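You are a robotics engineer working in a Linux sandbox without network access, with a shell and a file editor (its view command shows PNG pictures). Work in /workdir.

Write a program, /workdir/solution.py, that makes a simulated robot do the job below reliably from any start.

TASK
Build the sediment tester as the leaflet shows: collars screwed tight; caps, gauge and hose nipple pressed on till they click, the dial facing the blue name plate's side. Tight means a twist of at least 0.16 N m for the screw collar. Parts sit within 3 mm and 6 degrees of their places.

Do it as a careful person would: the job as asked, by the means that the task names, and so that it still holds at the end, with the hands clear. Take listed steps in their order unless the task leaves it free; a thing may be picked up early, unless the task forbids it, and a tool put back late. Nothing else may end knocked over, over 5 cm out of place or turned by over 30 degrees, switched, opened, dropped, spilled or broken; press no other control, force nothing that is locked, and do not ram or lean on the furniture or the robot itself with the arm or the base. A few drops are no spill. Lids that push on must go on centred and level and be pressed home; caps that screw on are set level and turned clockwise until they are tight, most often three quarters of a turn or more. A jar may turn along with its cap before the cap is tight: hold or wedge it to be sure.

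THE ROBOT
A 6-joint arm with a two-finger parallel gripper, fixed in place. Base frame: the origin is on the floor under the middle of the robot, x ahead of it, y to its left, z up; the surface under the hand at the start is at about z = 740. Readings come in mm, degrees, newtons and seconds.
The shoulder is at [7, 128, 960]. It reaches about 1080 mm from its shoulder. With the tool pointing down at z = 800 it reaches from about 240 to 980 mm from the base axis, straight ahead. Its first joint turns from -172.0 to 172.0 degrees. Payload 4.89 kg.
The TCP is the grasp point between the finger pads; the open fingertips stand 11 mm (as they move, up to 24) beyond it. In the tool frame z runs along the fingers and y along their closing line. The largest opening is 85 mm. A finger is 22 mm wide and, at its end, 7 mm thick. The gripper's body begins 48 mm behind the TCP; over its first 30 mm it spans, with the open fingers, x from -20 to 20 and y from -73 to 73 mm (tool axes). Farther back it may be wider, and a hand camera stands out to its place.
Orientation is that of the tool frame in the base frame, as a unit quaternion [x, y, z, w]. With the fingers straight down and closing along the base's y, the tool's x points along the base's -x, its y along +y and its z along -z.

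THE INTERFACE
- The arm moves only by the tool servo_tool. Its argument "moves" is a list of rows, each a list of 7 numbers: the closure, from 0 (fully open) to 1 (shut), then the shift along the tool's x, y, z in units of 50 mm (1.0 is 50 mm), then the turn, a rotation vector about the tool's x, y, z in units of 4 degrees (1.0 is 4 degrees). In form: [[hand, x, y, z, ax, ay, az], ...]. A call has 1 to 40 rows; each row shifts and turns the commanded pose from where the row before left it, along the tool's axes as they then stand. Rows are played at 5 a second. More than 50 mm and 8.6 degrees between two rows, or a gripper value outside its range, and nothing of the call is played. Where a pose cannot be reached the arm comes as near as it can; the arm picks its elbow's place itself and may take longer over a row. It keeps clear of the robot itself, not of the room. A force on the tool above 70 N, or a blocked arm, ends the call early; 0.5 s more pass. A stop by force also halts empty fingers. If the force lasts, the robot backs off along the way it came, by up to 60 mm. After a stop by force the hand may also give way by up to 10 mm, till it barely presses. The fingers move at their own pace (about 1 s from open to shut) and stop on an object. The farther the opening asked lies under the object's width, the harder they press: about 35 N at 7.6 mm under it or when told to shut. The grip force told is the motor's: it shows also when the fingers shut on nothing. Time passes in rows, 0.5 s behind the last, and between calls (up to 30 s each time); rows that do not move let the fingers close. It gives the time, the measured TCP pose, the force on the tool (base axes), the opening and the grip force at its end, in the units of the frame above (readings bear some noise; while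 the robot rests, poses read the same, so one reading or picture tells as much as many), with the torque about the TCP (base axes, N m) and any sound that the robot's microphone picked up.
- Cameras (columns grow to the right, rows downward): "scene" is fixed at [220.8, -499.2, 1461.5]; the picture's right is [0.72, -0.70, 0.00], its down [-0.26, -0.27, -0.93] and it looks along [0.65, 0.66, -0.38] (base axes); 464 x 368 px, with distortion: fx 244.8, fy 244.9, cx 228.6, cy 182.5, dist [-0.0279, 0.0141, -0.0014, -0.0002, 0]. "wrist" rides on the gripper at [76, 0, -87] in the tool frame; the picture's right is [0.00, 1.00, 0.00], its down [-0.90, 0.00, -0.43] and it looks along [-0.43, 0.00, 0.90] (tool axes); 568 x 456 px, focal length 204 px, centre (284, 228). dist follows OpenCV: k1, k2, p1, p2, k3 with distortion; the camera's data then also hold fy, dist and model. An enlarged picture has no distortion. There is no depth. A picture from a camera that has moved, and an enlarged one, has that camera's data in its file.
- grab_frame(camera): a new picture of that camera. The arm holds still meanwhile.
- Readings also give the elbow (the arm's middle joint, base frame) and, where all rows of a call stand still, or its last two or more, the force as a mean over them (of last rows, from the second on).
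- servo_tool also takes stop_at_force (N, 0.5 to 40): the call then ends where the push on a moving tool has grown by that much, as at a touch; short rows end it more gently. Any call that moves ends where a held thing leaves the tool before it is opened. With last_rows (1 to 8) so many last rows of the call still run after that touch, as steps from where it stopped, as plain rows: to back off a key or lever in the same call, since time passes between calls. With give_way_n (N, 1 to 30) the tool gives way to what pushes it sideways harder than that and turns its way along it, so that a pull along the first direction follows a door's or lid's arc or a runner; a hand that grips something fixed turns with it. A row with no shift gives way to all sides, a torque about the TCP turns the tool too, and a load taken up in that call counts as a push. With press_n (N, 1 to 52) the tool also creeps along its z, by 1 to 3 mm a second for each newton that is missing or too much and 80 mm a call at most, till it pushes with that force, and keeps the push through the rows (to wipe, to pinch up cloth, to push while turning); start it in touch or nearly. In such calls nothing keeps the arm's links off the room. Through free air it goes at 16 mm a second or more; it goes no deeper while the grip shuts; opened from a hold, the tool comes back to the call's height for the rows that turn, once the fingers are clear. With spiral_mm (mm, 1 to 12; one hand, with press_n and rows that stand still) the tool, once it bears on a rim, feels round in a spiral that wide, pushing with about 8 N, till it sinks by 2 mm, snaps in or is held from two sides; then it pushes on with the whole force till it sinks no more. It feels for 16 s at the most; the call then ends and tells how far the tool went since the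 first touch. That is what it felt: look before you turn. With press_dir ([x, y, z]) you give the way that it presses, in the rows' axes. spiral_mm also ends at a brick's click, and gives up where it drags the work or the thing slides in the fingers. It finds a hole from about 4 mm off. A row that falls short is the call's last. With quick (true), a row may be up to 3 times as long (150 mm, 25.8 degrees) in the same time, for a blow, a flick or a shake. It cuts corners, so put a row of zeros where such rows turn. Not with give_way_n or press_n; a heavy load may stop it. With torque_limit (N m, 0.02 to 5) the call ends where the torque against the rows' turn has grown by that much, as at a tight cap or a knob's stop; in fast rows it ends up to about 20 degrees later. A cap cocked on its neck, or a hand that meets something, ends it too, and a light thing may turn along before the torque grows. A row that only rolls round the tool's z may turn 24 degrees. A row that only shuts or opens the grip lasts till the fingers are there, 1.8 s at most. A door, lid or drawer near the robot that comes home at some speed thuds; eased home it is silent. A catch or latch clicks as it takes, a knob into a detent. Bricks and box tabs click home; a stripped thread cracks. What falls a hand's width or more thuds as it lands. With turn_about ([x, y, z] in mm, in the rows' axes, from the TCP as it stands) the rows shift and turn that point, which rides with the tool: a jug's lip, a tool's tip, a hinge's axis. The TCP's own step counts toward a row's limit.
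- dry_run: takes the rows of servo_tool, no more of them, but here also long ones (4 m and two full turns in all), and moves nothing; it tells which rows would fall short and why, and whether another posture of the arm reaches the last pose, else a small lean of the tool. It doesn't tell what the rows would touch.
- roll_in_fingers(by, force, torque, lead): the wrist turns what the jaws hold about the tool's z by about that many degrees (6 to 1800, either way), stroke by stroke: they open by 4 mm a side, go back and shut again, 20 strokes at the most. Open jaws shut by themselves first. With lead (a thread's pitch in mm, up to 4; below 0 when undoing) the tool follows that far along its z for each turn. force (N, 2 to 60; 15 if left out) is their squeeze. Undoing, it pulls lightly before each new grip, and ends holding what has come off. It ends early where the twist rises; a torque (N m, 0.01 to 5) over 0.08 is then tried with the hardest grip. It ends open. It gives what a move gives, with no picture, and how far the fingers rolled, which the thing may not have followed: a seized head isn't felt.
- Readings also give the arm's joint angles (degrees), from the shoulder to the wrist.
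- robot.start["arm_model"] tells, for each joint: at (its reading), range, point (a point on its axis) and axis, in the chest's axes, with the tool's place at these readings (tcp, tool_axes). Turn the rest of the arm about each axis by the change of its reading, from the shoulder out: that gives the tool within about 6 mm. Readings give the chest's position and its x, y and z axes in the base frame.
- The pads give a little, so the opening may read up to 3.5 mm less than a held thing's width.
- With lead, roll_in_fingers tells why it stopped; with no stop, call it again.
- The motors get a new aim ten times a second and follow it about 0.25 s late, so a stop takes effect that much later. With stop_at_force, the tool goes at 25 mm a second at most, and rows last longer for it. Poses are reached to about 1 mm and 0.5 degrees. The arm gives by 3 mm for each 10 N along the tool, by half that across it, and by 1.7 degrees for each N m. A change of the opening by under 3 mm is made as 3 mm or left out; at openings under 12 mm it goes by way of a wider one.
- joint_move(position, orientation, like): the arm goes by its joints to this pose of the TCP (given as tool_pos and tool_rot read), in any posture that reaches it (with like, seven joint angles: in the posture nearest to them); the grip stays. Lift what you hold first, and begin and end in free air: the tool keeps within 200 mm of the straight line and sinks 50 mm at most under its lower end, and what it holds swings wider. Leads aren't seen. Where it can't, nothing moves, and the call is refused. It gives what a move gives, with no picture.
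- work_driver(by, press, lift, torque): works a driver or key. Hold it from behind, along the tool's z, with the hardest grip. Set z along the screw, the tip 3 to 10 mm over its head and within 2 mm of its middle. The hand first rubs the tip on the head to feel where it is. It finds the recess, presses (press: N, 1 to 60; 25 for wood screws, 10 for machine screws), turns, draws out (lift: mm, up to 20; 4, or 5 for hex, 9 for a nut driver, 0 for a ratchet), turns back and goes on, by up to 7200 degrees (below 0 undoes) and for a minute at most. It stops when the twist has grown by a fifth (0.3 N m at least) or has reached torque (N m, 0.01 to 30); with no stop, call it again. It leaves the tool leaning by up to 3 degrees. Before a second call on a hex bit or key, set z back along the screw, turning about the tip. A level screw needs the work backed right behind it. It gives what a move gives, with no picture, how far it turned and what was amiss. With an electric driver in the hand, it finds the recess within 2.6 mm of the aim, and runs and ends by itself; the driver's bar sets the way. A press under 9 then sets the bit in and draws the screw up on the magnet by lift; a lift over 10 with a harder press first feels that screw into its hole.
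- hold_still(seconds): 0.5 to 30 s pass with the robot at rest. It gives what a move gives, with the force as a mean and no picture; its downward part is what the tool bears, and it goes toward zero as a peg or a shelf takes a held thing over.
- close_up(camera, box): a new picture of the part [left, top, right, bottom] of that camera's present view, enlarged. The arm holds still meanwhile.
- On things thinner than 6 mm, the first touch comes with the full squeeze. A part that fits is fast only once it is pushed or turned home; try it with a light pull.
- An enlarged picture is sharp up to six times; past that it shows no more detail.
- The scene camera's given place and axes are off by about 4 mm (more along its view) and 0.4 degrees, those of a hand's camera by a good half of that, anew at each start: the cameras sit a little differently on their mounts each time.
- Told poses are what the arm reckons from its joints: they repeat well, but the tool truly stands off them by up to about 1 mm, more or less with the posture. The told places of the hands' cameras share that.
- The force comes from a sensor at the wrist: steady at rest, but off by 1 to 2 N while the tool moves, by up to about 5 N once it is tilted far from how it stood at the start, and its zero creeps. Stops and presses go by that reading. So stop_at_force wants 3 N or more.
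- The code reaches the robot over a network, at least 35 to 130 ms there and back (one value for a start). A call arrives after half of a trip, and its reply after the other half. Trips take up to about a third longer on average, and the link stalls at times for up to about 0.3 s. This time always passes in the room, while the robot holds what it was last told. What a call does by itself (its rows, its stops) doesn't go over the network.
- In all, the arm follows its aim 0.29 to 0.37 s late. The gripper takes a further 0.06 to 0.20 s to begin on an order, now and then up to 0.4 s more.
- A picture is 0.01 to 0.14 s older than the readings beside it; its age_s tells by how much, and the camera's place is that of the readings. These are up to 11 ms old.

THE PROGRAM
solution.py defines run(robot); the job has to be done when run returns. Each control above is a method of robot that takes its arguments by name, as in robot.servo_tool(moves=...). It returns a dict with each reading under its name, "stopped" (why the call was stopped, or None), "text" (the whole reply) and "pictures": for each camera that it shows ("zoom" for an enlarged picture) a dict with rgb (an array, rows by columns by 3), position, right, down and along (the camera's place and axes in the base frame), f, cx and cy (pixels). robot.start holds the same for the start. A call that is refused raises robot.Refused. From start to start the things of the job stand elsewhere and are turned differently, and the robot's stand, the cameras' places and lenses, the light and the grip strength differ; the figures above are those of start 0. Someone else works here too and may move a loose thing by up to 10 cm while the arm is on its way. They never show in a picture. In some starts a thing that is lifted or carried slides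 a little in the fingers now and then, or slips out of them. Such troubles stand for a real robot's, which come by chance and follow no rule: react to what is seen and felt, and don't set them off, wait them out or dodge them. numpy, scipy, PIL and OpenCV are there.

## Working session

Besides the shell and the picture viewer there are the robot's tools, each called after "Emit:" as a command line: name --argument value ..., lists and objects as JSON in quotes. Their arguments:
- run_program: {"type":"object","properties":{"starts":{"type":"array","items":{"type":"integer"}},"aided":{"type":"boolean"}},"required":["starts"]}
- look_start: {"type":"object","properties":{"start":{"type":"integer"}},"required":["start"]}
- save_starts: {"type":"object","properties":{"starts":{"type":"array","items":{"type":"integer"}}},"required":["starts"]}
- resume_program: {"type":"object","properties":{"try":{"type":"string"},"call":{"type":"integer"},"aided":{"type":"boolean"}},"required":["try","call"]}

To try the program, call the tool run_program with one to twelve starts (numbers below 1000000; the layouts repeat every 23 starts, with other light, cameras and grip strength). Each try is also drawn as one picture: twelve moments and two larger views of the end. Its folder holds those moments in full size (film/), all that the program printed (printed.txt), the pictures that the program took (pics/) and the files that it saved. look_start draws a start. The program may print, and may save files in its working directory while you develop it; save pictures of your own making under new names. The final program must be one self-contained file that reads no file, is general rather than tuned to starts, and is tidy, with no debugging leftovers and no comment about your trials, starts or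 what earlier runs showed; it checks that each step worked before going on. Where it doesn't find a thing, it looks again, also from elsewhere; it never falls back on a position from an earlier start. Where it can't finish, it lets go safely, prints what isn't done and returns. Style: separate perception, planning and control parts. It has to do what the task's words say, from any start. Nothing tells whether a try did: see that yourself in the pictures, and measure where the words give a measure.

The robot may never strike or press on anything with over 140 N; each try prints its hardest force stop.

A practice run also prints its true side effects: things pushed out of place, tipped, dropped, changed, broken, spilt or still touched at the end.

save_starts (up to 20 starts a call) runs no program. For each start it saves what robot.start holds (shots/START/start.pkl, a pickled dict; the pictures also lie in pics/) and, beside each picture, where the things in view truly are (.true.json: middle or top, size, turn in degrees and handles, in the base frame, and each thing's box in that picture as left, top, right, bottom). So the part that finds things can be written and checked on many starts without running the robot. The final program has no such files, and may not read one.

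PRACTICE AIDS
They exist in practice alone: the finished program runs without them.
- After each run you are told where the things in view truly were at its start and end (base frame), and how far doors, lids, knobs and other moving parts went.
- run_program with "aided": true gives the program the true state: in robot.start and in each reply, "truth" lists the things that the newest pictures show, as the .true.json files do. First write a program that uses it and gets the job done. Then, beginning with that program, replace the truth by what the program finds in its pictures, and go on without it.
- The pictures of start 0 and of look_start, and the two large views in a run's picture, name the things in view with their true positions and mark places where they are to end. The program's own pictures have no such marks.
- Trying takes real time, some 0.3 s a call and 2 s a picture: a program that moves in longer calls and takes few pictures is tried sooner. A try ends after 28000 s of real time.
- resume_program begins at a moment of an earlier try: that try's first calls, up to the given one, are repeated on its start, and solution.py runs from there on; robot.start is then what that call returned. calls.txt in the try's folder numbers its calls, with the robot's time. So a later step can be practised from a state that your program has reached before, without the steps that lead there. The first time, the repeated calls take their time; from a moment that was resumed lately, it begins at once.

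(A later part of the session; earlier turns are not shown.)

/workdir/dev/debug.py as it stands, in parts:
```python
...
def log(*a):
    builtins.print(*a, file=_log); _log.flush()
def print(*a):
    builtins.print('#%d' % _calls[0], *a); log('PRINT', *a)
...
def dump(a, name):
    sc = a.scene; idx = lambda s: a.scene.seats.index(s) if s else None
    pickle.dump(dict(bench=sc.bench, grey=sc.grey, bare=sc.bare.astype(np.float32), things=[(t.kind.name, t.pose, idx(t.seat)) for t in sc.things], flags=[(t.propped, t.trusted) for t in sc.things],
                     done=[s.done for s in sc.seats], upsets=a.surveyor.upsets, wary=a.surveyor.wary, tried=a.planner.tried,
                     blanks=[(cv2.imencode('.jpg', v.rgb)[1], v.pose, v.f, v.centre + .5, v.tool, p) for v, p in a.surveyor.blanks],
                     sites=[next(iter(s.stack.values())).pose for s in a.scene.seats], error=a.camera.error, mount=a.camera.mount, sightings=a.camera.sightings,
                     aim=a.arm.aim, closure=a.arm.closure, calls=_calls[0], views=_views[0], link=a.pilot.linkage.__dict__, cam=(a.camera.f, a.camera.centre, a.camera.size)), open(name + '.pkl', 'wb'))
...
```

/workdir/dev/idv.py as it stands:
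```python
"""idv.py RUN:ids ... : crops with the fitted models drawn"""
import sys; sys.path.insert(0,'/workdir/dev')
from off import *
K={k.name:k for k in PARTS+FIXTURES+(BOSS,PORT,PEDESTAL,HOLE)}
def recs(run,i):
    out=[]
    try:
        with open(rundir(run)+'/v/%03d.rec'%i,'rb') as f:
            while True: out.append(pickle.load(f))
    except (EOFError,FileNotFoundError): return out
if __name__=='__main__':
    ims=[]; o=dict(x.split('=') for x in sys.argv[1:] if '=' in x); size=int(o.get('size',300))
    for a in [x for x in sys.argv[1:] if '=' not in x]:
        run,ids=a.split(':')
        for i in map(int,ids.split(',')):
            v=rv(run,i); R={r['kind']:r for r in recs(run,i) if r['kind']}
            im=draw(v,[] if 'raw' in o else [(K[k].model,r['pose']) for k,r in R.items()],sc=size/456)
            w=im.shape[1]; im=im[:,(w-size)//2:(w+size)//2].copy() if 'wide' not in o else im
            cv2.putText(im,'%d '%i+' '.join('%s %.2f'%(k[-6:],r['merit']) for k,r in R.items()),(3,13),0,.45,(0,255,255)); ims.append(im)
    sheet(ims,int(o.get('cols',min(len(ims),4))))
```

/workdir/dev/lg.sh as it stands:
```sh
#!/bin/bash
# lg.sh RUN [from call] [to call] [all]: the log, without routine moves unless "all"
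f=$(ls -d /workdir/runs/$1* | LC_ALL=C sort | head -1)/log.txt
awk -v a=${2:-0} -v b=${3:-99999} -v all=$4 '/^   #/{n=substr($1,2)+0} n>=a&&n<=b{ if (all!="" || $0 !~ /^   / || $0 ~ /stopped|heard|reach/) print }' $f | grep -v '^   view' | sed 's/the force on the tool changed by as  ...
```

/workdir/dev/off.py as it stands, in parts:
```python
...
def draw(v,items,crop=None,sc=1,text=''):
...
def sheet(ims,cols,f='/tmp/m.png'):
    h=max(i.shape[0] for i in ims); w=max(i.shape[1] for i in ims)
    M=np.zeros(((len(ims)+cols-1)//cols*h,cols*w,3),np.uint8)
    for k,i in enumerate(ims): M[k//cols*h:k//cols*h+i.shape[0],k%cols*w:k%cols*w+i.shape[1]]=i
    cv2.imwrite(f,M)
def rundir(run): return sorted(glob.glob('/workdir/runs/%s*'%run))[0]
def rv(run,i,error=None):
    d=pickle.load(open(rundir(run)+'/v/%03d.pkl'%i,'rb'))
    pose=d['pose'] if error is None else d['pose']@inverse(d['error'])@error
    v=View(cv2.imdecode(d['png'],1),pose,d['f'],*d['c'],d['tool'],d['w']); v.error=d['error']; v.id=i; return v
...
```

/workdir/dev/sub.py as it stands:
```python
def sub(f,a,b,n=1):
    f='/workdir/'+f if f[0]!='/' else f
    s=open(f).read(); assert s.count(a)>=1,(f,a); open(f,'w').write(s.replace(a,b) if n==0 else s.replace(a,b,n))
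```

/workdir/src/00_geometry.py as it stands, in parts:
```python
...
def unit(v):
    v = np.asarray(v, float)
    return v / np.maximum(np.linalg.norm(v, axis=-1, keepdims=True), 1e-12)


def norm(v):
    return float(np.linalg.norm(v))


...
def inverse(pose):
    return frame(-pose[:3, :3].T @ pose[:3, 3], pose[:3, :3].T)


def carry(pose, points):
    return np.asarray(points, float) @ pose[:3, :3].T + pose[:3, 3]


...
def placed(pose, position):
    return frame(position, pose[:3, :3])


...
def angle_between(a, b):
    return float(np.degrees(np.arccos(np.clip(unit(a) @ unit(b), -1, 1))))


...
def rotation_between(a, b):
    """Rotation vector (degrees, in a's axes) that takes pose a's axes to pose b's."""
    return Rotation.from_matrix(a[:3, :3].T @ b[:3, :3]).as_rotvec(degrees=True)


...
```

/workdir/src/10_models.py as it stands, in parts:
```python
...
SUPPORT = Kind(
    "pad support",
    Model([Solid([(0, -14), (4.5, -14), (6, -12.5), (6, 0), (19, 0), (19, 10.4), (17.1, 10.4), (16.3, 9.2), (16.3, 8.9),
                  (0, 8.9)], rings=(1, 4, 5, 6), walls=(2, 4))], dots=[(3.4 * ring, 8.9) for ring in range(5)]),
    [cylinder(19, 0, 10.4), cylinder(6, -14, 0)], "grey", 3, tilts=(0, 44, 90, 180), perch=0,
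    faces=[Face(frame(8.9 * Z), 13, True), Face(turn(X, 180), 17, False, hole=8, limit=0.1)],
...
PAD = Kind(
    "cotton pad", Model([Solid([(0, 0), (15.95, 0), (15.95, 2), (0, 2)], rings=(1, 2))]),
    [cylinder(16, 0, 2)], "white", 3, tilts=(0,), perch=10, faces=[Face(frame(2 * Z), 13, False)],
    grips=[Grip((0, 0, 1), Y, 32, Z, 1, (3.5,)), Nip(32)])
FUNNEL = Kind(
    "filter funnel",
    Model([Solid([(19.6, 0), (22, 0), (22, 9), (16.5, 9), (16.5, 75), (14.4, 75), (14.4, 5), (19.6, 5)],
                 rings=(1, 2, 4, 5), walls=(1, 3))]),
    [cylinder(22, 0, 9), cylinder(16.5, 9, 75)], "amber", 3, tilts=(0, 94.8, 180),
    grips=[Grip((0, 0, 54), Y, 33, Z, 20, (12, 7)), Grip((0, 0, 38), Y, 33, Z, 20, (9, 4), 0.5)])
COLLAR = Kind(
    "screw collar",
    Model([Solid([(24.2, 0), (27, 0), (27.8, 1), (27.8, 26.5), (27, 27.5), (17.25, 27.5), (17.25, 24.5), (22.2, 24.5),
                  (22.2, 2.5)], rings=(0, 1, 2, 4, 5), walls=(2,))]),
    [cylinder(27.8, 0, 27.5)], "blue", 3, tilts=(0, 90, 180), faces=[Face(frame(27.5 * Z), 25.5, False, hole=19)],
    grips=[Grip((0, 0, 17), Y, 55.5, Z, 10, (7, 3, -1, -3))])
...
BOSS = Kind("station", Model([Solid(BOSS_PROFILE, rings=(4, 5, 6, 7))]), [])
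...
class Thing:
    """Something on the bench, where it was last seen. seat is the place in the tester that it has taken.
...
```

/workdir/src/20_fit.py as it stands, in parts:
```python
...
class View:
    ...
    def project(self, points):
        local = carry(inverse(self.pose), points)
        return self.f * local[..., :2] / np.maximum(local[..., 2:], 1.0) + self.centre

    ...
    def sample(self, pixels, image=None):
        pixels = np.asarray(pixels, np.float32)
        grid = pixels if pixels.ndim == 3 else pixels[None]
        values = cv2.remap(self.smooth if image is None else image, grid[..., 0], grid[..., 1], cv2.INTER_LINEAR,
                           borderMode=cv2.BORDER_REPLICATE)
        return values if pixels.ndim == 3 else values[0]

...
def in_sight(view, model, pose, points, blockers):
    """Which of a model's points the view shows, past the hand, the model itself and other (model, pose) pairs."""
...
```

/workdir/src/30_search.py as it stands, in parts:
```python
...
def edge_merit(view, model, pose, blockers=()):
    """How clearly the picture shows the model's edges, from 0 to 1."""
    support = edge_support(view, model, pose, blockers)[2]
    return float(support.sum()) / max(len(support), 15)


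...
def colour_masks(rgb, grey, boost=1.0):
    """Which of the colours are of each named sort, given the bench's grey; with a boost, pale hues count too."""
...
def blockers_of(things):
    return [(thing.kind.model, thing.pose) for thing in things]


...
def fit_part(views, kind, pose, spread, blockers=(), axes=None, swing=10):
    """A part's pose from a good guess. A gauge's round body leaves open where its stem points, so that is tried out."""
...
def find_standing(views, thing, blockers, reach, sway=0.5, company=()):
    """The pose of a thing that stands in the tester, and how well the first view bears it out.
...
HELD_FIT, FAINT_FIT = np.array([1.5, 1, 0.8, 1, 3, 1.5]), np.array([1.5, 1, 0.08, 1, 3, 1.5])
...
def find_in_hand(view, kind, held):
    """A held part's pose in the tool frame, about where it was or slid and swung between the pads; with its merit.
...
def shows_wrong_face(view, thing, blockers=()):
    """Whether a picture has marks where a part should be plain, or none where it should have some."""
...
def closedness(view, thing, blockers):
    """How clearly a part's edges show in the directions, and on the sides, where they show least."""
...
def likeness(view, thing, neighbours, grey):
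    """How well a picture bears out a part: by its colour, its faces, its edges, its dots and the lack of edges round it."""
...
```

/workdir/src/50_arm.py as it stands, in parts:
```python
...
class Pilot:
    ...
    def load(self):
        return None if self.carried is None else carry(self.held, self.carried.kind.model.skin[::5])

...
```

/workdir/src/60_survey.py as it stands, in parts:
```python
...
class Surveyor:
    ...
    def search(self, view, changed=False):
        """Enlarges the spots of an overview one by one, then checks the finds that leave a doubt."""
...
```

```bash
cd /workdir && cat > /tmp/h.py <<'E'
import sys,os; sys.path.insert(0,'/workdir/dev')
from idv import *
run='052_start151'
v=rv(run,84); r=[r for r in recs(run,84) if r['f']=='hand'][0]
held=r['held']; tool=v.tool
a=fit_part([v],FUNNEL,tool@held,HELD_FIT,axes=tool)
for n,p in (('taken',tool@held),('refit',a),('slid',r['pose'])):
    h=inverse(tool)@p; print(n,h[:3,3],rotation_between(held,h),edge_merit(v,FUNNEL.model,p))
ims=[draw(v,[(FUNNEL.model,p)],sc=1.3)[120:540,160:580] for p in (tool@held,a,r['pose'])]
sheet(ims,3)
E
python3 /tmp/h.py
```

```text
taken [-26.02  -0.36  57.7 ] [ 0. -0. -0.] 0.23147051042664127
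refit [-28.99  -0.51  56.64] [ 0.08  1.2  -0.03] 0.3321975857300572
slid [-32.74  -0.4   53.79] [ 0.49  6.55 -0.15] 0.5575805317395326
```

View /tmp/m.png

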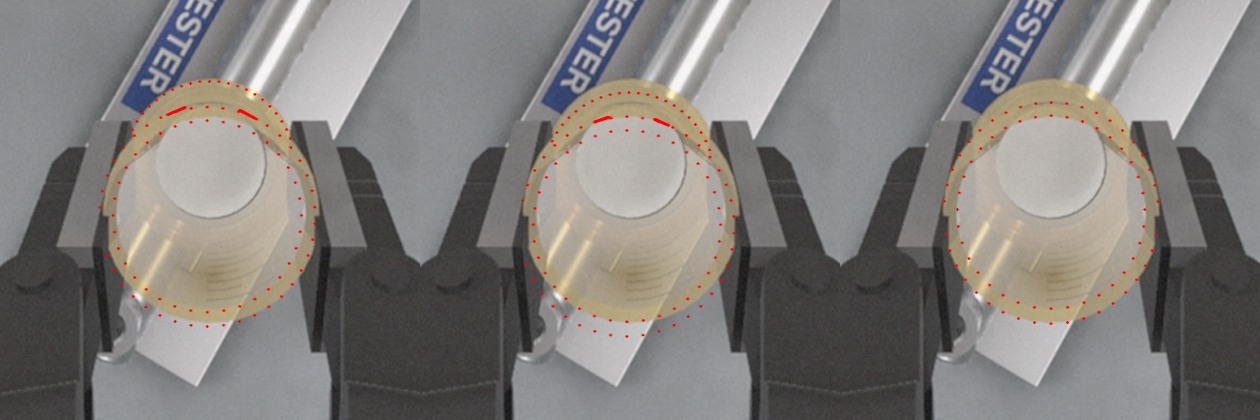

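```bash
cd /workdir && sed -n '/^class Thing/,$p' src/10*.py; python3 - <<'E'
import glob,re,collections
C=collections.Counter()
for f in sorted(glob.glob('/workdir/runs/04[5-9]_*/log.txt')+glob.glob('/workdir/runs/05*/log.txt')):
    kind=None; first=True
    for l in open(f):
        m=re.match(r'HAND v(\d+) (\w+ \w+)',l)
        if m: kind=m[2]; v=m[1]
        if l.startswith('PLAN'): first=True
        if l.startswith('LOWER') and first:
            ok=l.split()[1]; C[kind,ok]+=1; first=False
            if ok=='False' and kind in('filter funnel','screw collar','cotton pad','dust cap'): print(f.split('/')[-2],kind,v,l.strip()[:60])
print(sorted(C.items()))
E
```

```text
class Thing:
    """Something on the bench, where it was last seen. seat is the place in the tester that it has taken.

    A propped part does not lie in one of its kind's rests; a trusted one has been found twice at the same place.
    """

    def __init__(self, kind, pose, propped=False):
        self.kind, self.pose, self.seat = kind, pose, None
        self.propped, self.trusted = propped, False

    @property
    def middle(self):
        return carry(self.pose, self.kind.model.middle)

    @property
    def heart(self):
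        """The middle of its main block."""
        return carry(self.pose, self.kind.blocks[0].pose[:3, 3])

    @property
    def top(self):
        return carry(self.pose, self.kind.top * Z)

    @property
    def tilt(self):
        return angle_between(self.pose[:3, 2], Z)

    @property
    def blocks(self):
        return [block.moved(self.pose) for block in self.kind.blocks]


class Fitting:
    """How a kind of part goes in. It sits on a base, at a height over that one's origin.

    Measured up from there: where it clears the base and where the close fit begins.
    """

    def __init__(self, base, height, clear, entry):
        self.base, self.height, self.clear, self.entry = base, height, clear, entry


# In the leaflet's order. A pad is let go where the fingertips meet the support's rim; a collar, on top of its thread.
FITTINGS = {SUPPORT: Fitting(BOSS, 0, 14, 14), PAD: Fitting(SUPPORT, 8.9, 1, 1), FUNNEL: Fitting(SUPPORT, 5.3, 5.5, 5.5),
            COLLAR: Fitting(FUNNEL, -7.3, 82.5, 58), CAP: Fitting(FUNNEL, 66.7, 8.3, 8.3),
            GAUGE: Fitting(PORT, 0, 11, 11), NIPPLE: Fitting(PORT, 0, 11, 11)}
STEMMED, PUSH_FITS, PAD_DROP = (SUPPORT, GAUGE, NIPPLE), (CAP, GAUGE, NIPPLE), 6.5


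class Seat:
    """A place for one part. stack holds, by kind, the station, port or hole and what has been put on it."""

    def __init__(self, kind, stack):
        self.kind, self.stack, self.fitting = kind, stack, Fitting(HOLE, 0, 11, 11) if HOLE in stack else FITTINGS[kind]
        self.done, self.tries = False, 0

    @property
    def part(self):
        return self.stack.get(self.kind)

    @property
    def site(self):
        return next(iter(self.stack.values()))

    @property
    def base(self):
        return self.stack[self.fitting.base]

    @property
    def pose(self):
        return placed(self.site.pose, self.base.top + (self.fitting.height - self.base.kind.top) * Z)

    @property
    def release(self):
        """The pose in which the part is let go."""
        return shifted(self.pose, PAD_DROP * (self.kind is PAD) * Z)

    @property
    def is_ready(self):
        return self.part is None and self.fitting.base in self.stack

    def holds(self, thing):
        """Whether a part sits in this seat well enough to be fastened there."""
        axis = (self.site if self.kind is COLLAR else self).pose[:2, 3]
        return (thing.kind is self.kind and norm(thing.pose[:2, 3] - axis) < 3 and thing.tilt < 6
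                and abs(thing.pose[2, 3] - self.pose[2, 3]) < 4 + 4 * (self.kind is COLLAR)
                and (self.kind.is_round or angle_between(thing.pose[:3, 0], self.pose[:3, 0]) < 32))

    def fill(self, thing):
        self.stack[self.kind], thing.seat = thing, self

    def vacate(self):
        self.stack.pop(self.kind).seat, self.done = None, False


def seats_on(manifold):
    """All seats in the order in which they are filled."""
    stations = [{BOSS: Thing(BOSS, manifold.pose @ pose)} for pose in STATIONS]
    ports = {kind: [{PORT: Thing(PORT, manifold.pose @ pose)}] for kind, pose in PORTS.items()}
    return [Seat(kind, stack) for kind in FITTINGS for stack in ports.get(kind, stations)]
045_start12 screw collar 121 LOWER False [ 0.16  0.44 16.46] F [-0.3  0.2  1.3]
045_start12 screw collar 133 LOWER False [ 0.02  0.19 16.82] F [ 0.7 -0.5  1.1]
045_start12 screw collar 149 LOWER False [-0.33 -0.02 16.95] F [ 0.2 -1.1  1.1]
045_start12 screw collar 173 LOWER False [ 0.88 -0.74 16.34] F [ 1.1 -1.3  1.4]
045_start12 screw collar 188 LOWER False [ 0.19  0.14 43.89] F [ 0.6 -1.2  1.2]
045_start12 screw collar 199 LOWER False [-0.15  0.3  43.47] F [ 0.  -0.8  1.8]
045_start12 screw collar 210 LOWER False [-0.46  0.01 43.95] F [ 0.5 -0.7  0.5]
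045_start12 screw collar 221 LOWER False [-0.2   0.13 43.37] F [-0.3 -0.2  1.8]
045_start12 screw collar 232 LOWER False [ 0.08  0.41 43.79] F [ 0.5 -0.7  1.4]
045_start12 screw collar 243 LOWER False [ 0.17 -0.26 43.75] F [-0.2 -0.9  1.1]
045_start12 screw collar 254 LOWER False [ 0.45 -0.29 43.44] F [ 0.4 -0.7  0.7]
046_start21 filter funnel 265 LOWER False [-0.23  0.08  5.87] F [-1.8 -1.7  0.3]
052_start151 filter funnel 85 LOWER False [-0.13  0.01  7.08] F [-1.5 -0.1  1.4]
[(('cotton pad', 'True'), 101), (('dust cap', 'True'), 73), (('filter funnel', 'False'), 2), (('filter funnel', 'True'), 89), (('hose nipple', 'False'), 1), (('hose nipple', 'True'), 51), (('pad support', 'True'), 112), (('screw collar', 'False'), 11), (('screw collar', 'True'), 81), (('vacuum gauge', 'False'), 3), (('vacuum gauge', 'True'), 46)]
```

```bash
cd /workdir && awk '/^SEAT 10 .* try 1/{p=1} /^SEAT 11 .* try 1/{p=0} p' runs/052_start153/log.txt | cut -c1-170 | grep -v "^   #\|^   view" | head -30; grep -n "SEAT\|PRINT" runs/052_start153/log.txt | tail -8
```

```text
SEAT 10 screw collar try 1 call 319 19:49:35 cpu 84
PLAN 1.3s screw collar [960.4 -55.  774.1] tilt 0 dir -0 seat [-2. -0. 37.] [ 0.1  0.  -1. ] | lean 8 roll 121 open 70 c 1.1 | lean 7 roll 9 open 70 c 2.1
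STAND v90 filter funnel [720.4  144.12 826.13] d [-0.21 -0.27 -0.13] axis [-0.1  0.2] yaw 6.2 m 0.61
SIGHT v91 screw collar [960.3 -54.6 774.2] tilt 0 dir 45 d [-0.15  0.38  0.12] rot 0.1 m 0.69
HAND v92 screw collar [-1.    0.19 37.47] d [ 0.46  0.29 -0.1 ] rot [ 0.1 -0.3  0. ] m 0.74
STAND v92 filter funnel [720.4  144.12 826.12] d [-0.  0. -0.] axis [-0.1  0.2] yaw 6.2 m 0.61
LOWER True [0.49 0.35 0.01] F [-0.3  0.1  0.1]
STAND v93 screw collar [720.39 144.49 818.49] d [-0.43 -0.19 -0.34] axis [-0.   0.2] yaw 171.3 m 0.64
INSPECT screw collar off [ 0.06  0.16 -0.34] tilt 0.2 m 0.50
STAND v94 screw collar [720.6  144.56 812.81] d [ 0.21  0.07 -0.37] axis [-0.3 -0.3] yaw 171.3 m 0.75
INSPECT screw collar off [ 0.27  0.23 -6.01] tilt 0.4 m 0.62
405:SEAT 9 screw collar try 1 call 269 19:44:12 cpu 80
466:SEAT 10 screw collar try 1 call 319 19:49:35 cpu 84
526:SEAT 11 screw collar try 1 call 368 19:54:09 cpu 87
557:PRINT screw collar: it does not sit in its place
560:SEAT 11 screw collar try 2 call 391 19:56:03 cpu 90
616:SEAT 12 dust cap try 1 call 441 20:01:59 cpu 100
617:PRINT 'stop for development'
618:PRINT views 101 real 1737 cpu 100
```

```bash
cd /workdir && sed -n 526,616p runs/052_start153/log.txt | cut -c1-190 | grep -v "^   #\|^   view" | head -34
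```

```text
SEAT 11 screw collar try 1 call 368 19:54:09 cpu 87
PLAN 0.9s screw collar [1022.8 -112.7  774.1] tilt 0 dir 0 seat [-7. -0. 36.] [ 0.4  0.  -0.9] | lean 23 roll 149 open 70 c 1.7 | lean 23 roll -44 open 70 c 2.4
STAND v95 filter funnel [746.07 322.84 826.5 ] d [ 0.27 -0.09  0.14] axis [-0.1  0.1] yaw 141.3 m 0.65
SIGHT v96 screw collar [1022.6 -112.4  774.2] tilt 0 dir -165 d [-0.16  0.34  0.19] rot 0.0 m 0.76
HAND v97 screw collar [-7.03  0.09 36.35] d [ 0.57 -0.23  0.41] rot [ 0.1 -0.7  0.1] m 0.70
STAND v97 filter funnel [746.07 322.85 826.46] d [-0.01  0.01 -0.03] axis [-0.1  0.1] yaw 141.3 m 0.65
LOWER True [ 0.55 -0.19 -0.67] F [ 0.3 -1.   0.6]
STAND v98 screw collar [746.31 322.8  818.35] d [-0.24  0.05 -0.15] axis [-0.3 -0. ] yaw 67.0 m 0.62
LOSE screw collar [746.2 322.8 832.1] tilt 0 dir 67
INSPECT screw collar off [ 0.31 -0.15 -0.81] tilt 0.3 m 0.00
PRINT screw collar: it does not sit in its place
SEAT 11 screw collar try 2 call 391 19:56:03 cpu 90
IDENT v99  [745. 321.] 0.58 screw collar [746.2 322.9 832.9] tilt 0 dir 82 1s
IDENT v99 P [745. 321.] 0.47 P screw collar [746.9 322.1 830. ] tilt 5 dir 128 | 0.22 P screw collar [751.2 321.6 775.5] tilt 21 dir 89 7s
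CROSS v99 v100 2 0.64 screw collar [746.2 322.6 832. ] tilt 0 dir 82 | 0.55 P screw collar [746.3 322.8 831.9] tilt 0 dir 0
STAND v101 screw collar [746.13 322.77 812.63] d [-0.08  0.15 -0.13] axis [-0.1 -0.2] yaw 81.6 m 0.71
INSPECT screw collar off [ 0.13 -0.18 -6.54] tilt 0.3 m 0.63
SEAT 12 dust cap try 1 call 441 20:01:59 cpu 100
```

```bash
cd /workdir && cat > /tmp/h2.py <<'E'
import sys,os; sys.path.insert(0,'/workdir/dev')
from idv import *
run='052_start153'
v=rv(run,98); print([ (r['f'],list(r)) for r in recs(run,98)])
r=recs(run,98)[0]
d=pickle.load(open(rundir(run)+'/s11.pkl','rb'))
t=Thing(COLLAR,r['pose'])
skin=COLLAR.model.skin[::1+len(COLLAR.model.skin)//400]
sk=carry(t.pose,skin[in_sight(v,COLLAR.model,t.pose,skin,[])])
c=v.sample(v.project(sk)); print(len(sk),np.percentile(c,[10,50,90],axis=0),d['grey'])
print(colour_masks(c,d['grey'],3)['blue'].mean(), closedness(v,t,[]), shows_wrong_face(v,t))
sheet([draw(v,[(COLLAR.model,t.pose)])],1)
E
python3 /tmp/h2.py; sed -n '/^COLLAR = /,/^CAP/p' src/10*.py
```

```text
[('stand', ['f', 'kind', 'guess', 'pose', 'merit', 'near', 'reach', 'company', 'views'])]
96 [[ 24.91  50.47  74.29]
 [121.15 111.33  98.58]
 [149.35 142.24 123.19]] [101.17 102.04  95.66]
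0.22916666666666666 0.33823941999974283 False
COLLAR = Kind(
    "screw collar",
    Model([Solid([(24.2, 0), (27, 0), (27.8, 1), (27.8, 26.5), (27, 27.5), (17.25, 27.5), (17.25, 24.5), (22.2, 24.5),
                  (22.2, 2.5)], rings=(0, 1, 2, 4, 5), walls=(2,))]),
    [cylinder(27.8, 0, 27.5)], "blue", 3, tilts=(0, 90, 180), faces=[Face(frame(27.5 * Z), 25.5, False, hole=19)],
    grips=[Grip((0, 0, 17), Y, 55.5, Z, 10, (7, 3, -1, -3))])
CAP = Kind(
```

View /tmp/m.png

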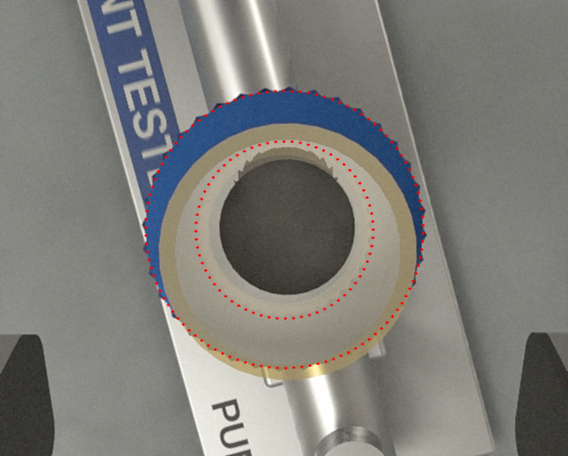

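```bash
cd /workdir && sed -n '/^def blockers_of/,/^def /p' src/*.py | head -8; cat > dev/hands2.py <<'E'
"""first in-hand fits with large changes, and the height at which the part then met its base"""
import sys,os,re; sys.path.insert(0,'/workdir/dev')
from idv import *
out=[]
for d in sorted(glob.glob('/workdir/runs/04[45689]_*')+glob.glob('/workdir/runs/05[2-9]_*')):
    run=os.path.basename(d)
    if not os.path.exists(d+'/log.txt'): continue
    cur=None
    for l in open(d+'/log.txt'):
        if l.startswith('PLAN'): cur=None; first=True
        m=re.match(r'HAND v(\d+)',l)
        if m and first:
            i=int(m[1]); first=False
            if os.path.exists(d+'/v/%03d.rec'%i):
                r=[r for r in recs(run,i) if r['f']=='hand'][0]; cur=dict(run=run,i=i,kind=r['kind'],held=r['held'],pose=r['pose'],merit=r['merit'],lower=None); out.append(cur)
        if l.startswith('LOWER') and cur and cur['lower'] is None: cur['lower']=(l.split()[1],float(re.search(r'\[(.*?)\]',l)[1].split()[2]))
pickle.dump(out,open('/tmp/hands.pkl','wb'))
print(len(out))
for c in out:
    v=rv(c['run'],c['i']); k=K[c['kind']]; a=v.tool@c['held']; dd=carry(c['pose'],k.model.middle)-carry(a,k.model.middle)
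    ray=unit(carry(a,k.model.middle)-v.eye)
    if norm(dd)>2.6 or (c['lower'] and abs(c['lower'][1])>2.2 and k is not PAD): print(c['run'],c['i'],c['kind'],'tool',(dd@v.tool[:3,:3]).round(1),'dz %.1f along %.1f'%(dd[2],dd@ray),'rot %.0f m %.2f'%(norm(rotation_between(a,c['pose'])),c['merit']),c['lower'])
E
python3 dev/hands2.py
```

```text
def blockers_of(things):
    return [(thing.kind.model, thing.pose) for thing in things]


def stem_shows(view, pose, blockers):
615
044_start1 59 vacuum gauge tool [-0.1 -0.4  0.4] dz -0.1 along 0.4 rot 1 m 0.78 ('False', 8.29)
044_start1 78 hose nipple tool [-0.6 -0.1  0.6] dz -0.7 along 0.9 rot 0 m 0.61 ('True', 3.1)
044_start15 58 vacuum gauge tool [-1.5  0.7  1. ] dz 0.9 along 1.6 rot 2 m 0.79 ('False', 6.06)
044_start19 60 vacuum gauge tool [-1.4  0.1 10. ] dz -9.7 along 9.1 rot 16 m 0.49 ('False', 9.17)
044_start19 111 hose nipple tool [ 9.1  0.3 -3. ] dz 3.0 along -7.9 rot 0 m 0.52 ('True', -0.41)
044_start3 63 vacuum gauge tool [-1.5  0.2  1.1] dz 0.2 along 1.7 rot 3 m 0.69 ('False', 7.43)
044_start3 71 vacuum gauge tool [ 0.5 -0.2 -0. ] dz -0.0 along -0.3 rot 1 m 0.48 ('False', 7.37)
044_start5 96 vacuum gauge tool [-4.5 -0.6 -1.2] dz 1.8 along 1.4 rot 24 m 0.50 None
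044_start8 55 vacuum gauge tool [-0.2 -0.6  0.9] dz -0.6 along 0.9 rot 3 m 0.82 ('False', 6.73)
044_start8 66 vacuum gauge tool [-0.3  0.4  1.4] dz -0.4 along 1.4 rot 1 m 0.81 ('False', 7.11)
044_start8 75 hose nipple tool [ 0.4 -0.1 -0.1] dz -0.1 along -0.3 rot 1 m 0.50 ('False', 6.48)
045_start12 121 screw collar tool [ 0.7  0.  -0.5] dz 0.5 along -0.8 rot 0 m 0.58 ('False', 16.46)
045_start12 133 screw collar tool [-0.   0.1 -0.3] dz 0.3 along -0.2 rot 0 m 0.57 ('False', 16.82)
045_start12 149 screw collar tool [ 0.4 -0.2 -0.2] dz 0.2 along -0.4 rot 0 m 0.58 ('False', 16.95)
045_start12 173 screw collar tool [0.4 0.3 0.1] dz -0.1 along -0.2 rot 1 m 0.57 ('False', 16.34)
045_start12 188 screw collar tool [0.4 0.6 0.1] dz -0.0 along -0.1 rot 0 m 0.76 ('False', 43.89)
045_start12 199 screw collar tool [-0.1  0.3  0.3] dz -0.3 along 0.3 rot 1 m 0.72 ('False', 43.47)
045_start12 210 screw collar tool [-0.   0.2 -0. ] dz 0.0 along 0.0 rot 0 m 0.73 ('False', 43.95)
045_start12 221 screw collar tool [-0.2  0.3 -0.2] dz 0.2 along -0.1 rot 1 m 0.74 ('False', 43.37)
045_start12 232 screw collar tool [-0.2 -0.1 -0.1] dz 0.1 along -0.0 rot 0 m 0.77 ('False', 43.79)
045_start12 243 screw collar tool [-0.  -0.2 -0.3] dz 0.3 along -0.2 rot 0 m 0.77 ('False', 43.75)
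045_start12 254 screw collar tool [ 0.2  0.3 -0.1] dz 0.1 along -0.2 rot 0 m 0.77 ('False', 43.44)
045_start5 301 hose nipple tool [-0.2  0.1 -0.4] dz 0.4 along -0.2 rot 1 m 0.57 ('True', 2.9)
045_start8 93 filter funnel tool [0.5 0.6 0.2] dz 0.0 along -0.2 rot 0 m 0.75 ('True', 2.28)
046_start0 173 vacuum gauge tool [ 2.9  1.3 -4.9] dz 4.9 along -5.7 rot 3 m 0.65 ('False', 6.47)
046_start0 188 vacuum gauge tool [ 1.3  0.9 -2.4] dz 2.5 along -2.7 rot 2 m 0.57 ('True', 2.79)
046_start14 170 vacuum gauge tool [ 3.3 -0.1 -6.7] dz 6.2 along -7.5 rot 1 m 0.49 None
046_start14 182 vacuum gauge tool [-0.   0.2  0.6] dz -0.4 along 0.5 rot 3 m 0.58 ('False', 10.21)
046_start15 141 vacuum gauge tool [-1.5 -0.6  1.3] dz 0.7 along 1.9 rot 3 m 0.83 ('False', 10.25)
046_start16 145 hose nipple tool [-1.9 -0.   2.5] dz -2.5 along 3.2 rot 1 m 0.52 ('True', -2.14)
046_start21 225 cotton pad tool [ 5.3 -0.5 -1.4] dz 4.2 along -4.4 rot 14 m 0.51 None
046_start21 247 filter funnel tool [ 0.2 -0.3 -0.2] dz 0.2 along -0.3 rot 0 m 0.65 ('True', 3.08)
046_start21 265 filter funnel tool [ 0.4  0.7 -0. ] dz 0.4 along -0.3 rot 0 m 0.73 ('False', 5.87)
046_start22 87 filter funnel tool [ 0.1 -0.6 -2.7] dz 2.7 along -2.3 rot 2 m 0.67 ('True', 1.13)
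048_start13 85 hose nipple tool [-4.9  0.2  5.7] dz -0.6 along 7.5 rot 2 m 0.49 ('False', 7.49)
049_start129 93 screw collar tool [0.3 0.6 2.6] dz -2.6 along 2.0 rot 0 m 0.81 ('True', -0.27)
049_start131 79 filter funnel tool [-0.  -0.1 -0.3] dz 0.3 along -0.2 rot 0 m 0.79 ('True', -4.63)
052_start151 84 filter funnel tool [-3.1  0.3 -1.6] dz -0.2 along 0.7 rot 7 m 0.56 ('False', 7.08)
```

```bash
cd /workdir && python3 - <<'E'
import sys; sys.path.insert(0,'dev')
from sub import sub
sub('src/10_models.py','rings=(1, 2, 4, 5), walls=(1, 3))','rings=(1, 2, 4, 5, 6), walls=(1, 3))')
E
cat > /tmp/h3.py <<'E'
import sys,os,re; sys.path.insert(0,'/workdir/dev')
from idv import *
out=[c for c in pickle.load(open('/tmp/hands.pkl','rb')) if sys.argv[1] in c['kind']]
R=[]
for c in out:
    v=rv(c['run'],c['i']); k=K[c['kind']]
    h,m=find_in_hand(v,k,c['held']); p=v.tool@h; a=v.tool@c['held']
    d=p[:3,3]-c['pose'][:3,3]; R.append((norm(d[:2]),d[2],m-c['merit'],norm((p-a)[:2,3]),norm((c['pose']-a)[:2,3])))
    if norm(d)>0.5: print(c['run'],c['i'],'new-old',d.round(1),'new-taken',(p-a)[:3,3].round(1),'rot %.1f'%norm(rotation_between(a,p)),'m %.2f>%.2f'%(c['merit'],m),c['lower'],'view %.0f'%angle_between(p[:3,2],v.eye-p[:3,3]))
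print(len(R),np.percentile(R,[5,50,95],axis=0).round(2))
E
python3 /tmp/h3.py funnel; W=170 dev/lg.sh 049_start131 0 1000 all | grep -A14 "HAND v79 " | cut -c1-150
```

```text
045_start12 111 new-old [-0.7  1.1  0.2] new-taken [-0.2  0.   0.4] rot 0.1 m 0.74>0.66 ('True', 0.24) view 6
052_start151 84 new-old [-7.8  3.2  0.1] new-taken [-0.6  0.5  0.1] rot 0.3 m 0.56>0.50 ('False', 7.08) view 6
91 [[ 0.   -0.02 -0.02  0.11  0.11]
 [ 0.    0.    0.    0.51  0.53]
 [ 0.12  0.02  0.    1.07  1.26]]
HAND v79 filter funnel [0.15 0.16 64.44] d [-0.12 -0.13 -0.3] rot [0.1 -0.1 0.] m 0.79
STAND v79 pad support [668.31 290.97 821.7] d [0.05 0.03 -0.09] axis [-0. -0.3] yaw -171.8 m 0.64
 #198 t320 [667.7 291.4 898.6] F [0.2 -0.3 0.3] Tw -0.00 w 31.5 38.4
 #199 t321 [667.6 291.5 898.9] F [0.5 -0.3 0.6] Tw 0.01 w 31.5 38.2
 #200 t322 [667.6 291.6 898.8] F [0.1 0.1 0.2] Tw 0.02 w 31.5 37.9
 #201 t323 [667.8 291.5 899.] F [-0.2 0.2 0.1] Tw 0.01 w 31.5 37.5
 #202 t324 [667.8 291.3 899.] F [0.2 0.1 0.3] Tw 0.01 w 31.5 37.4
 #203 t325 [667.9 291.1 899.] F [-0.3 0.1 -0.2] Tw 0.03 w 31.5 38.0
 #204 t326 [667.9 291.2 898.8] F [0.4 -0.1 -0.2] Tw 0.01 w 31.5 37.9
 #205 t327 [667.9 291.1 898.7] F [0.4 -0.3 0.3] Tw -0.00 w 31.5 37.9
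 #206 t328 [667. 290.3 899.6] F [0. 0.4 -0.1] Tw 0.00 w 31.5 37.7
 #207 t329 [667.9 291. 899.] F [0.3 -0.2 0.1] Tw -0.00 w 31.5 37.8
 #208 t330 [667.9 291. 898.7] F [0.6 0.2 -0.1] Tw 0.00 w 31.5 38.1
 #209 t331 [667.8 290.9 898.9] F [0.4 0.2 -0.1] Tw -0.01 w 31.5 37.4
 #210 t332 [667.6 290.9 898.6] F [0.1 0. -0.1] Tw 0.01 w 31.5 37.9
```

```bash
cd /workdir && grep "STAND v.* pad support\|^CAL\|STAND v.* station\|LOWER" runs/049_start131/log.txt | cut -c1-120 | head -32; python3 - <<'E'
import glob,re,numpy as np
for f in sorted(glob.glob('/workdir/runs/049_*/log.txt')+glob.glob('/workdir/runs/052*/log.txt')):
    z=[float(m.split()[2]) for m in re.findall(r'STAND v\d+ pad support \[(.*?)\]',open(f).read())]
    if z: print(f.split('/')[-2],'%.1f %.1f'%(min(z),max(z)),end='; ')
E
```

```text
CAL 7 [-0.41 -1.95  2.16] [-0.37 -0.07  0.08] [385.58 431.85 770.96] 0.6639549147049256
STAND v53 station [667.99 290.61 821.29] d [-0.92 -0.54  0.4 ] axis [-0.3 -0. ] yaw -97.0 m 0.75
STAND v55 station [668.03 290.62 821.13] d [ 0.05  0.02 -0.15] axis [-0.6 -0.1] yaw -97.0 m 0.74
LOWER True [0.02 0.02 0.25] F [-0.7  0.5  0.7]
STAND v56 pad support [668.24 290.61 821.41] d [ 0.18 -0.04  0.03] axis [-0.3 -0. ] yaw -171.8 m 0.80
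STAND v57 station [678.6  380.23 821.23] d [-1.25 -0.25  0.34] axis [-0.2  0. ] yaw -97.0 m 0.76
STAND v59 station [678.61 380.2  821.21] d [ 0.01 -0.03 -0.02] axis [-0.3 -0.1] yaw -97.0 m 0.76
LOWER True [ 0.44 -0.23  0.35] F [ 0.3 -0.1  0.9]
STAND v60 pad support [679.12 380.09 821.75] d [0.07 0.11 0.19] axis [-0.3 -0. ] yaw -157.2 m 0.79
STAND v61 station [657.16 201.21 821.24] d [-0.8  -0.61  0.35] axis [-0.2 -0. ] yaw -97.0 m 0.81
STAND v63 station [657.15 201.22 821.17] d [-0.    0.01 -0.07] axis [-0.3 -0. ] yaw -97.0 m 0.79
LOWER True [-0.01  0.45  0.34] F [-0.6  0.7  0.9]
STAND v64 pad support [657.44 201.48 821.43] d [ 0.29 -0.19 -0.08] axis [-0.3 -0. ] yaw -172.0 m 0.82
STAND v65 pad support [668.15 290.76 821.59] d [-0.09  0.15  0.18] axis [-0.1  0.1] yaw -171.8 m 0.96
STAND v67 pad support [668.13 290.78 821.61] d [-0.02  0.02  0.02] axis [-0.   0.1] yaw -171.8 m 0.88
LOWER True [ 0.19  0.26 -2.46] F [ 0.7 -0.1  0.4]
STAND v69 pad support [679.11 380.26 821.63] d [-0.01  0.17 -0.12] axis [-0.4  0.3] yaw -157.2 m 0.89
STAND v71 pad support [679.22 380.33 821.41] d [ 0.11  0.07 -0.22] axis [-0.6  0. ] yaw -157.2 m 0.85
LOWER True [ 0.26  0.41 -2.07] F [ 0.3 -0.2  0.7]
STAND v73 pad support [657.47 201.5  821.6 ] d [0.03 0.02 0.17] axis [-0.2  0.1] yaw -172.0 m 1.01
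STAND v75 pad support [657.42 201.51 821.67] d [-0.04  0.01  0.07] axis [-0.1  0.2] yaw -172.0 m 0.92
LOWER True [-0.17 -0.16 -3.27] F [0.2 0.3 0.9]
STAND v77 pad support [668.26 290.93 821.78] d [0.13 0.15 0.17] axis [ 0.1 -0.1] yaw -171.8 m 0.66
STAND v79 pad support [668.31 290.97 821.7 ] d [ 0.05  0.03 -0.09] axis [-0.  -0.3] yaw -171.8 m 0.64
LOWER True [-0.11 -0.35 -4.63] F [0.1 0.3 0.6]
STAND v83 pad support [679.12 380.23 821.08] d [-0.1  -0.09 -0.33] axis [-1.   0.3] yaw -157.2 m 0.72
STAND v85 pad support [679.12 380.2  821.11] d [-0.01 -0.04  0.03] axis [-0.9  0.5] yaw -157.2 m 0.71
LOWER True [-0.23  0.12  0.86] F [0.  0.1 0.8]
STAND v87 pad support [657.43 201.77 821.34] d [ 0.01  0.26 -0.33] axis [0.1 0.2] yaw -172.0 m 0.74
STAND v89 pad support [657.42 201.83 821.32] d [-0.01  0.06 -0.02] axis [ 0.1 -0.1] yaw -172.0 m 0.71
LOWER True [ 0.13 -0.16  0.6 ] F [ 0.3 -0.2  1.1]
LOWER True [ 0.37  0.59 -0.45] F [0.  0.5 0.8]
049_start129 819.0 819.7; 049_start130 820.3 820.9; 049_start131 821.1 821.8; 049_start132 819.3 820.4; 049_start133 819.7 820.7; 049_start134 819.3 820.2; 049_start135 819.5 820.1; 049_start136 819.2 819.8; 049_start137 819.7 820.7; 049_start138 819.9 819.9; 049_start139 820.4 821.2; 052_start151 818.1 819.8; 052_start153 819.8 820.6; 
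```

```bash
cd /workdir && cat > /tmp/p1.py <<'E'
import sys,os,re; sys.path.insert(0,'/workdir/dev')
from idv import *
rows=[]
for d in sorted(glob.glob('/workdir/runs/04[569]_*')+glob.glob('/workdir/runs/05[2-9]_*')):
    run=os.path.basename(d)
    if not os.path.exists(d+'/s00.pkl'): continue
    grey=pickle.load(open(d+'/s00.pkl','rb'))['grey']
    for f in sorted(glob.glob(d+'/v/*.rec')):
        i=int(f[-7:-4])
        for r in recs(run,i):
            if r['f']=='stand' and r['kind']=='pad support' and r['company'] and r['reach']>2:
                v=rv(run,i); sup=Thing(SUPPORT,r['pose']); pad=Thing(PAD,placed(sup.pose,carry(sup.pose,8.9*Z)))
                boss=Thing(BOSS,sup.pose); nb=[sup]
                o=[]
                for reach in (3,7):
                    p=Thing(PAD,find_standing([v],pad,blockers_of(nb),reach,0.7)[0])
                    o+= [norm((p.pose-sup.pose)[:2,3]),likeness(v,p,nb,grey)]
                rows.append(o)
                if o[0]>1.0 or o[2]>1 or o[1]<0.25: print(run,i,np.round(o,2),'%.2f'%r['merit'])
print(len(rows),np.percentile(rows,[0,5,50,95,100],axis=0).round(2))
E
python3 /tmp/p1.py
```

```text
045_start1 64 [1.05 0.   1.05 0.  ] 0.96
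045_start10 64 [1.47 0.   1.44 0.  ] 0.98
045_start10 68 [1.39 0.   1.39 0.  ] 0.92
045_start10 72 [1.44 0.   1.44 0.  ] 1.01
045_start11 93 [1.35 0.   1.37 0.  ] 0.96
045_start11 97 [1.37 0.   1.35 0.  ] 0.92
045_start11 101 [1.34 0.   1.34 0.  ] 0.99
045_start12 89 [1.43 0.   1.43 0.  ] 0.96
045_start12 93 [1.37 0.   1.37 0.  ] 1.00
045_start12 97 [1.37 0.   1.35 0.  ] 0.96
045_start2 74 [1.34 0.   1.34 0.  ] 0.95
045_start2 78 [1.34 0.   1.34 0.  ] 0.89
045_start2 82 [1.34 0.   1.34 0.  ] 0.87
045_start3 213 [1.34 0.   1.37 0.  ] 1.00
045_start4 60 [1.31 0.   1.31 0.  ] 0.88
045_start4 64 [1.3 0.  1.3 0. ] 0.94
045_start4 68 [1.3 0.  1.3 0. ] 0.87
045_start5 184 [1.39 0.   1.39 0.  ] 0.93
045_start5 188 [1.35 0.   1.35 0.  ] 0.88
045_start5 192 [1.36 0.   1.36 0.  ] 0.87
045_start6 67 [1.36 0.   1.36 0.  ] 1.03
045_start6 71 [1.28 0.   1.28 0.  ] 1.04
045_start7 66 [1.3 0.  1.3 0. ] 0.99
045_start7 70 [1.31 0.   1.31 0.  ] 1.00
045_start8 61 [1.35 0.   1.35 0.  ] 0.96
045_start8 67 [1.26 0.   1.26 0.  ] 0.87
045_start8 71 [1.33 0.   1.33 0.  ] 0.95
045_start8 75 [1.4 0.  1.4 0. ] 0.86
045_start9 70 [0.27 0.   0.87 0.  ] 0.96
045_start9 75 [0.56 0.   1.1  0.  ] 0.89
045_start9 79 [0.8 0.  0.8 0. ] 0.93
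046_start0 80 [1.4  0.   1.41 0.  ] 0.91
046_start0 84 [1.39 0.   1.44 0.  ] 0.91
046_start0 88 [1.39 0.   1.39 0.  ] 0.66
046_start0 92 [1.33 0.   1.33 0.  ] 0.89
046_start0 99 [1.54 0.   1.54 0.  ] 0.79
046_start0 103 [1.61 0.   1.61 0.  ] 0.74
046_start1 63 [1.27 0.   1.11 0.  ] 0.95
046_start1 67 [1.37 0.   1.37 0.  ] 0.99
046_start1 71 [1.28 0.   1.26 0.  ] 0.99
046_start1 83 [1.28 0.8  1.28 0.8 ] 0.52
046_start13 61 [1.39 0.   1.39 0.  ] 0.96
046_start13 67 [1.37 0.   1.37 0.  ] 0.96
046_start13 71 [0.99 0.   0.99 0.  ] 0.96
046_start14 95 [1.35 0.   1.35 0.  ] 0.96
046_start14 100 [1.27 0.   1.27 0.  ] 0.97
046_start14 104 [1.4 0.  1.4 0. ] 0.97
046_start15 62 [1.41 0.   1.49 0.  ] 0.98
046_start15 66 [1.4  0.   1.44 0.  ] 0.96
046_start15 70 [1.41 0.   1.36 0.  ] 1.03
046_start15 83 [1.15 0.   1.15 0.  ] 1.00
046_start15 87 [0.46 0.   0.46 0.  ] 0.88
046_start16 63 [1.36 0.   1.36 0.  ] 1.00
046_start16 67 [1.31 0.   1.31 0.  ] 0.90
046_start16 71 [1.11 0.   1.11 0.  ] 0.93
046_start17 69 [1.4  0.   1.39 0.  ] 0.97
046_start17 73 [1.46 0.   1.46 0.  ] 0.92
046_start17 77 [1.36 0.   1.36 0.  ] 0.99
046_start17 89 [1.14 0.   1.14 0.  ] 0.35
046_start17 90 [2.91 0.   2.89 0.  ] 0.40
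046_start17 96 [1.09 0.   1.09 0.  ] 0.43
046_start18 65 [1.4  0.   1.48 0.  ] 0.97
046_start18 69 [1.37 0.   1.42 0.  ] 0.97
046_start18 73 [1.36 0.   1.36 0.  ] 1.01
046_start18 77 [1.28 0.   1.45 0.  ] 1.01
046_start19 64 [1.35 0.   1.35 0.  ] 0.96
046_start19 68 [1.38 0.   1.34 0.  ] 0.93
046_start19 72 [1.39 0.   1.38 0.  ] 1.01
046_start20 64 [1.42 0.   1.43 0.  ] 0.96
046_start20 69 [1.46 0.   1.46 0.  ] 1.02
046_start20 74 [1.4 0.  1.4 0. ] 1.00
046_start21 106 [0.9 0.  0.9 0. ] 0.95
046_start21 110 [0.95 0.   0.95 0.  ] 0.99
046_start21 114 [0.9 0.  0.9 0. ] 0.97
046_start21 118 [0.87 0.   0.87 0.  ] 0.98
046_start21 221 [0.54 0.   0.54 0.  ] 0.84
046_start21 223 [0.48 0.   0.48 0.  ] 0.82
046_start21 228 [0.57 0.   0.57 0.  ] 0.82
046_start21 245 [1.38 0.84 1.38 0.84] 0.44
046_start21 263 [1.88 0.62 1.88 0.62] 0.43
046_start22 64 [1.35 0.   1.34 0.  ] 1.03
046_start22 68 [1.4  0.   1.41 0.  ] 1.02
046_start22 73 [1.46 0.   1.46 0.  ] 0.99
046_start22 77 [1.28 0.   1.29 0.  ] 1.04
049_start129 62 [1.43 0.   1.43 0.  ] 1.00
049_start129 67 [1.43 0.   1.43 0.  ] 0.91
049_start129 72 [1.39 0.   1.39 0.  ] 0.99
049_start130 62 [1.25 0.   1.19 0.  ] 0.97
049_start130 66 [1.21 0.   1.21 0.  ] 0.99
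049_start130 70 [1.26 0.   1.45 0.  ] 1.01
049_start131 65 [1.46 0.   1.46 0.  ] 0.96
049_start131 69 [1.39 0.   1.39 0.  ] 0.89
049_start131 73 [1.43 0.   1.48 0.  ] 1.01
049_start132 188 [1.39 0.   1.39 0.  ] 0.96
049_start132 192 [1.35 0.   1.35 0.  ] 0.89
049_start132 196 [1.36 0.   1.36 0.  ] 0.98
049_start133 64 [1.36 0.   1.36 0.  ] 0.90
049_start133 68 [1.31 0.   1.31 0.  ] 0.98
049_start133 73 [1.33 0.   1.33 0.  ] 0.98
049_start134 62 [1.31 0.   1.31 0.  ] 0.91
049_start134 66 [1.38 0.   1.37 0.  ] 0.92
049_start134 71 [1.32 0.   1.32 0.  ] 1.00
049_start135 63 [1.41 0.   1.41 0.  ] 1.01
049_start135 67 [1.43 0.   1.45 0.  ] 1.00
049_start135 71 [1.37 0.   1.37 0.  ] 0.94
049_start136 61 [1.38 0.   1.36 0.  ] 0.96
049_start136 66 [1.42 0.   1.42 0.  ] 0.95
049_start136 70 [1.43 0.   1.45 0.  ] 0.98
049_start136 75 [1.1  0.52 1.1  0.52] 0.69
049_start137 61 [1.39 0.   1.39 0.  ] 1.02
049_start137 67 [1.4 0.  1.4 0. ] 0.97
049_start137 71 [1.42 0.   1.42 0.  ] 0.94
049_start139 64 [1.39 0.   1.39 0.  ] 0.95
049_start139 70 [1.4 0.  1.4 0. ] 0.90
049_start139 76 [1.4  0.   1.38 0.  ] 0.93
052_start151 62 [1.33 0.   1.33 0.  ] 0.98
052_start151 66 [1.28 0.   1.36 0.  ] 0.97
052_start151 70 [1.32 0.   1.32 0.  ] 0.97
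052_start153 60 [1.33 0.   1.33 0.  ] 0.98
052_start153 65 [1.32 0.   1.34 0.  ] 1.01
052_start153 69 [1.41 0.   1.41 0.  ] 0.96
222 [[0.03 0.   0.03 0.  ]
 [0.12 0.   0.12 0.  ]
 [0.96 0.   0.98 0.  ]
 [1.43 0.84 1.45 0.84]
 [2.91 0.86 2.89 0.86]]
```

```bash
cd /workdir && sed -i "s/r\['company'\] and r\['reach'\]>2/any('cotton' in str(c[0]) for c in r['company']) and r['reach']>2/; s/o\[1\]<0.25/o[1]<0.35/" /tmp/p1.py && python3 /tmp/p1.py | tail -22
```

```text
046_start1 83 [1.28 0.8  1.28 0.8 ] 0.52
046_start17 89 [1.14 0.   1.14 0.  ] 0.35
046_start17 90 [2.91 0.   2.89 0.  ] 0.40
046_start17 96 [1.09 0.   1.09 0.  ] 0.43
046_start21 245 [1.38 0.84 1.38 0.84] 0.44
046_start21 263 [1.88 0.62 1.88 0.62] 0.43
049_start136 75 [1.1  0.52 1.1  0.52] 0.69
108 [[0.03 0.   0.03 0.  ]
 [0.1  0.46 0.1  0.46]
 [0.5  0.71 0.5  0.71]
 [1.09 0.85 1.09 0.85]
 [2.91 0.86 2.89 0.86]]
```

```bash
cd /workdir && cat > /tmp/p2.py <<'E'
import sys; sys.path.insert(0,'/workdir/dev')
from off import *
sheet([draw(rv(r,i),[],sc=.5,text='%s %d'%(r,i)) for r,i in (('046_start17',89),('046_start17',96),('046_start21',263),('049_start136',75))],4)
E
python3 /tmp/p2.py; grep -n "def go_to_see" -A 22 src/50*.py
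```

```text
191:    def go_to_see(self, point, distances, slants, tools=None, besides=None):
192-        """Brings the camera to see a point, the hand turned like one of the tools. Returns whether it could.
193-
194-        The first distances and slants are preferred; besides is an eye to keep away from.
195-        """
196-        outward = bearing(point - self.linkage.base)
197-        tools = tools or [tool_down(point, outward, lean) @ turn(Z, roll) for lean in (0, 30) for roll in range(0, 360, 15)]
198-        poses, costs = zip(*((self.camera.facing(tool, point, distance, slant), i + j) for tool in tools
199-                             for (i, distance), (j, slant) in itertools.product(enumerate(distances), enumerate(slants))))
200-        return self.reach(self.room().viewpoint(np.array(poses), np.array(costs), point, self.arm.aim, besides))
```

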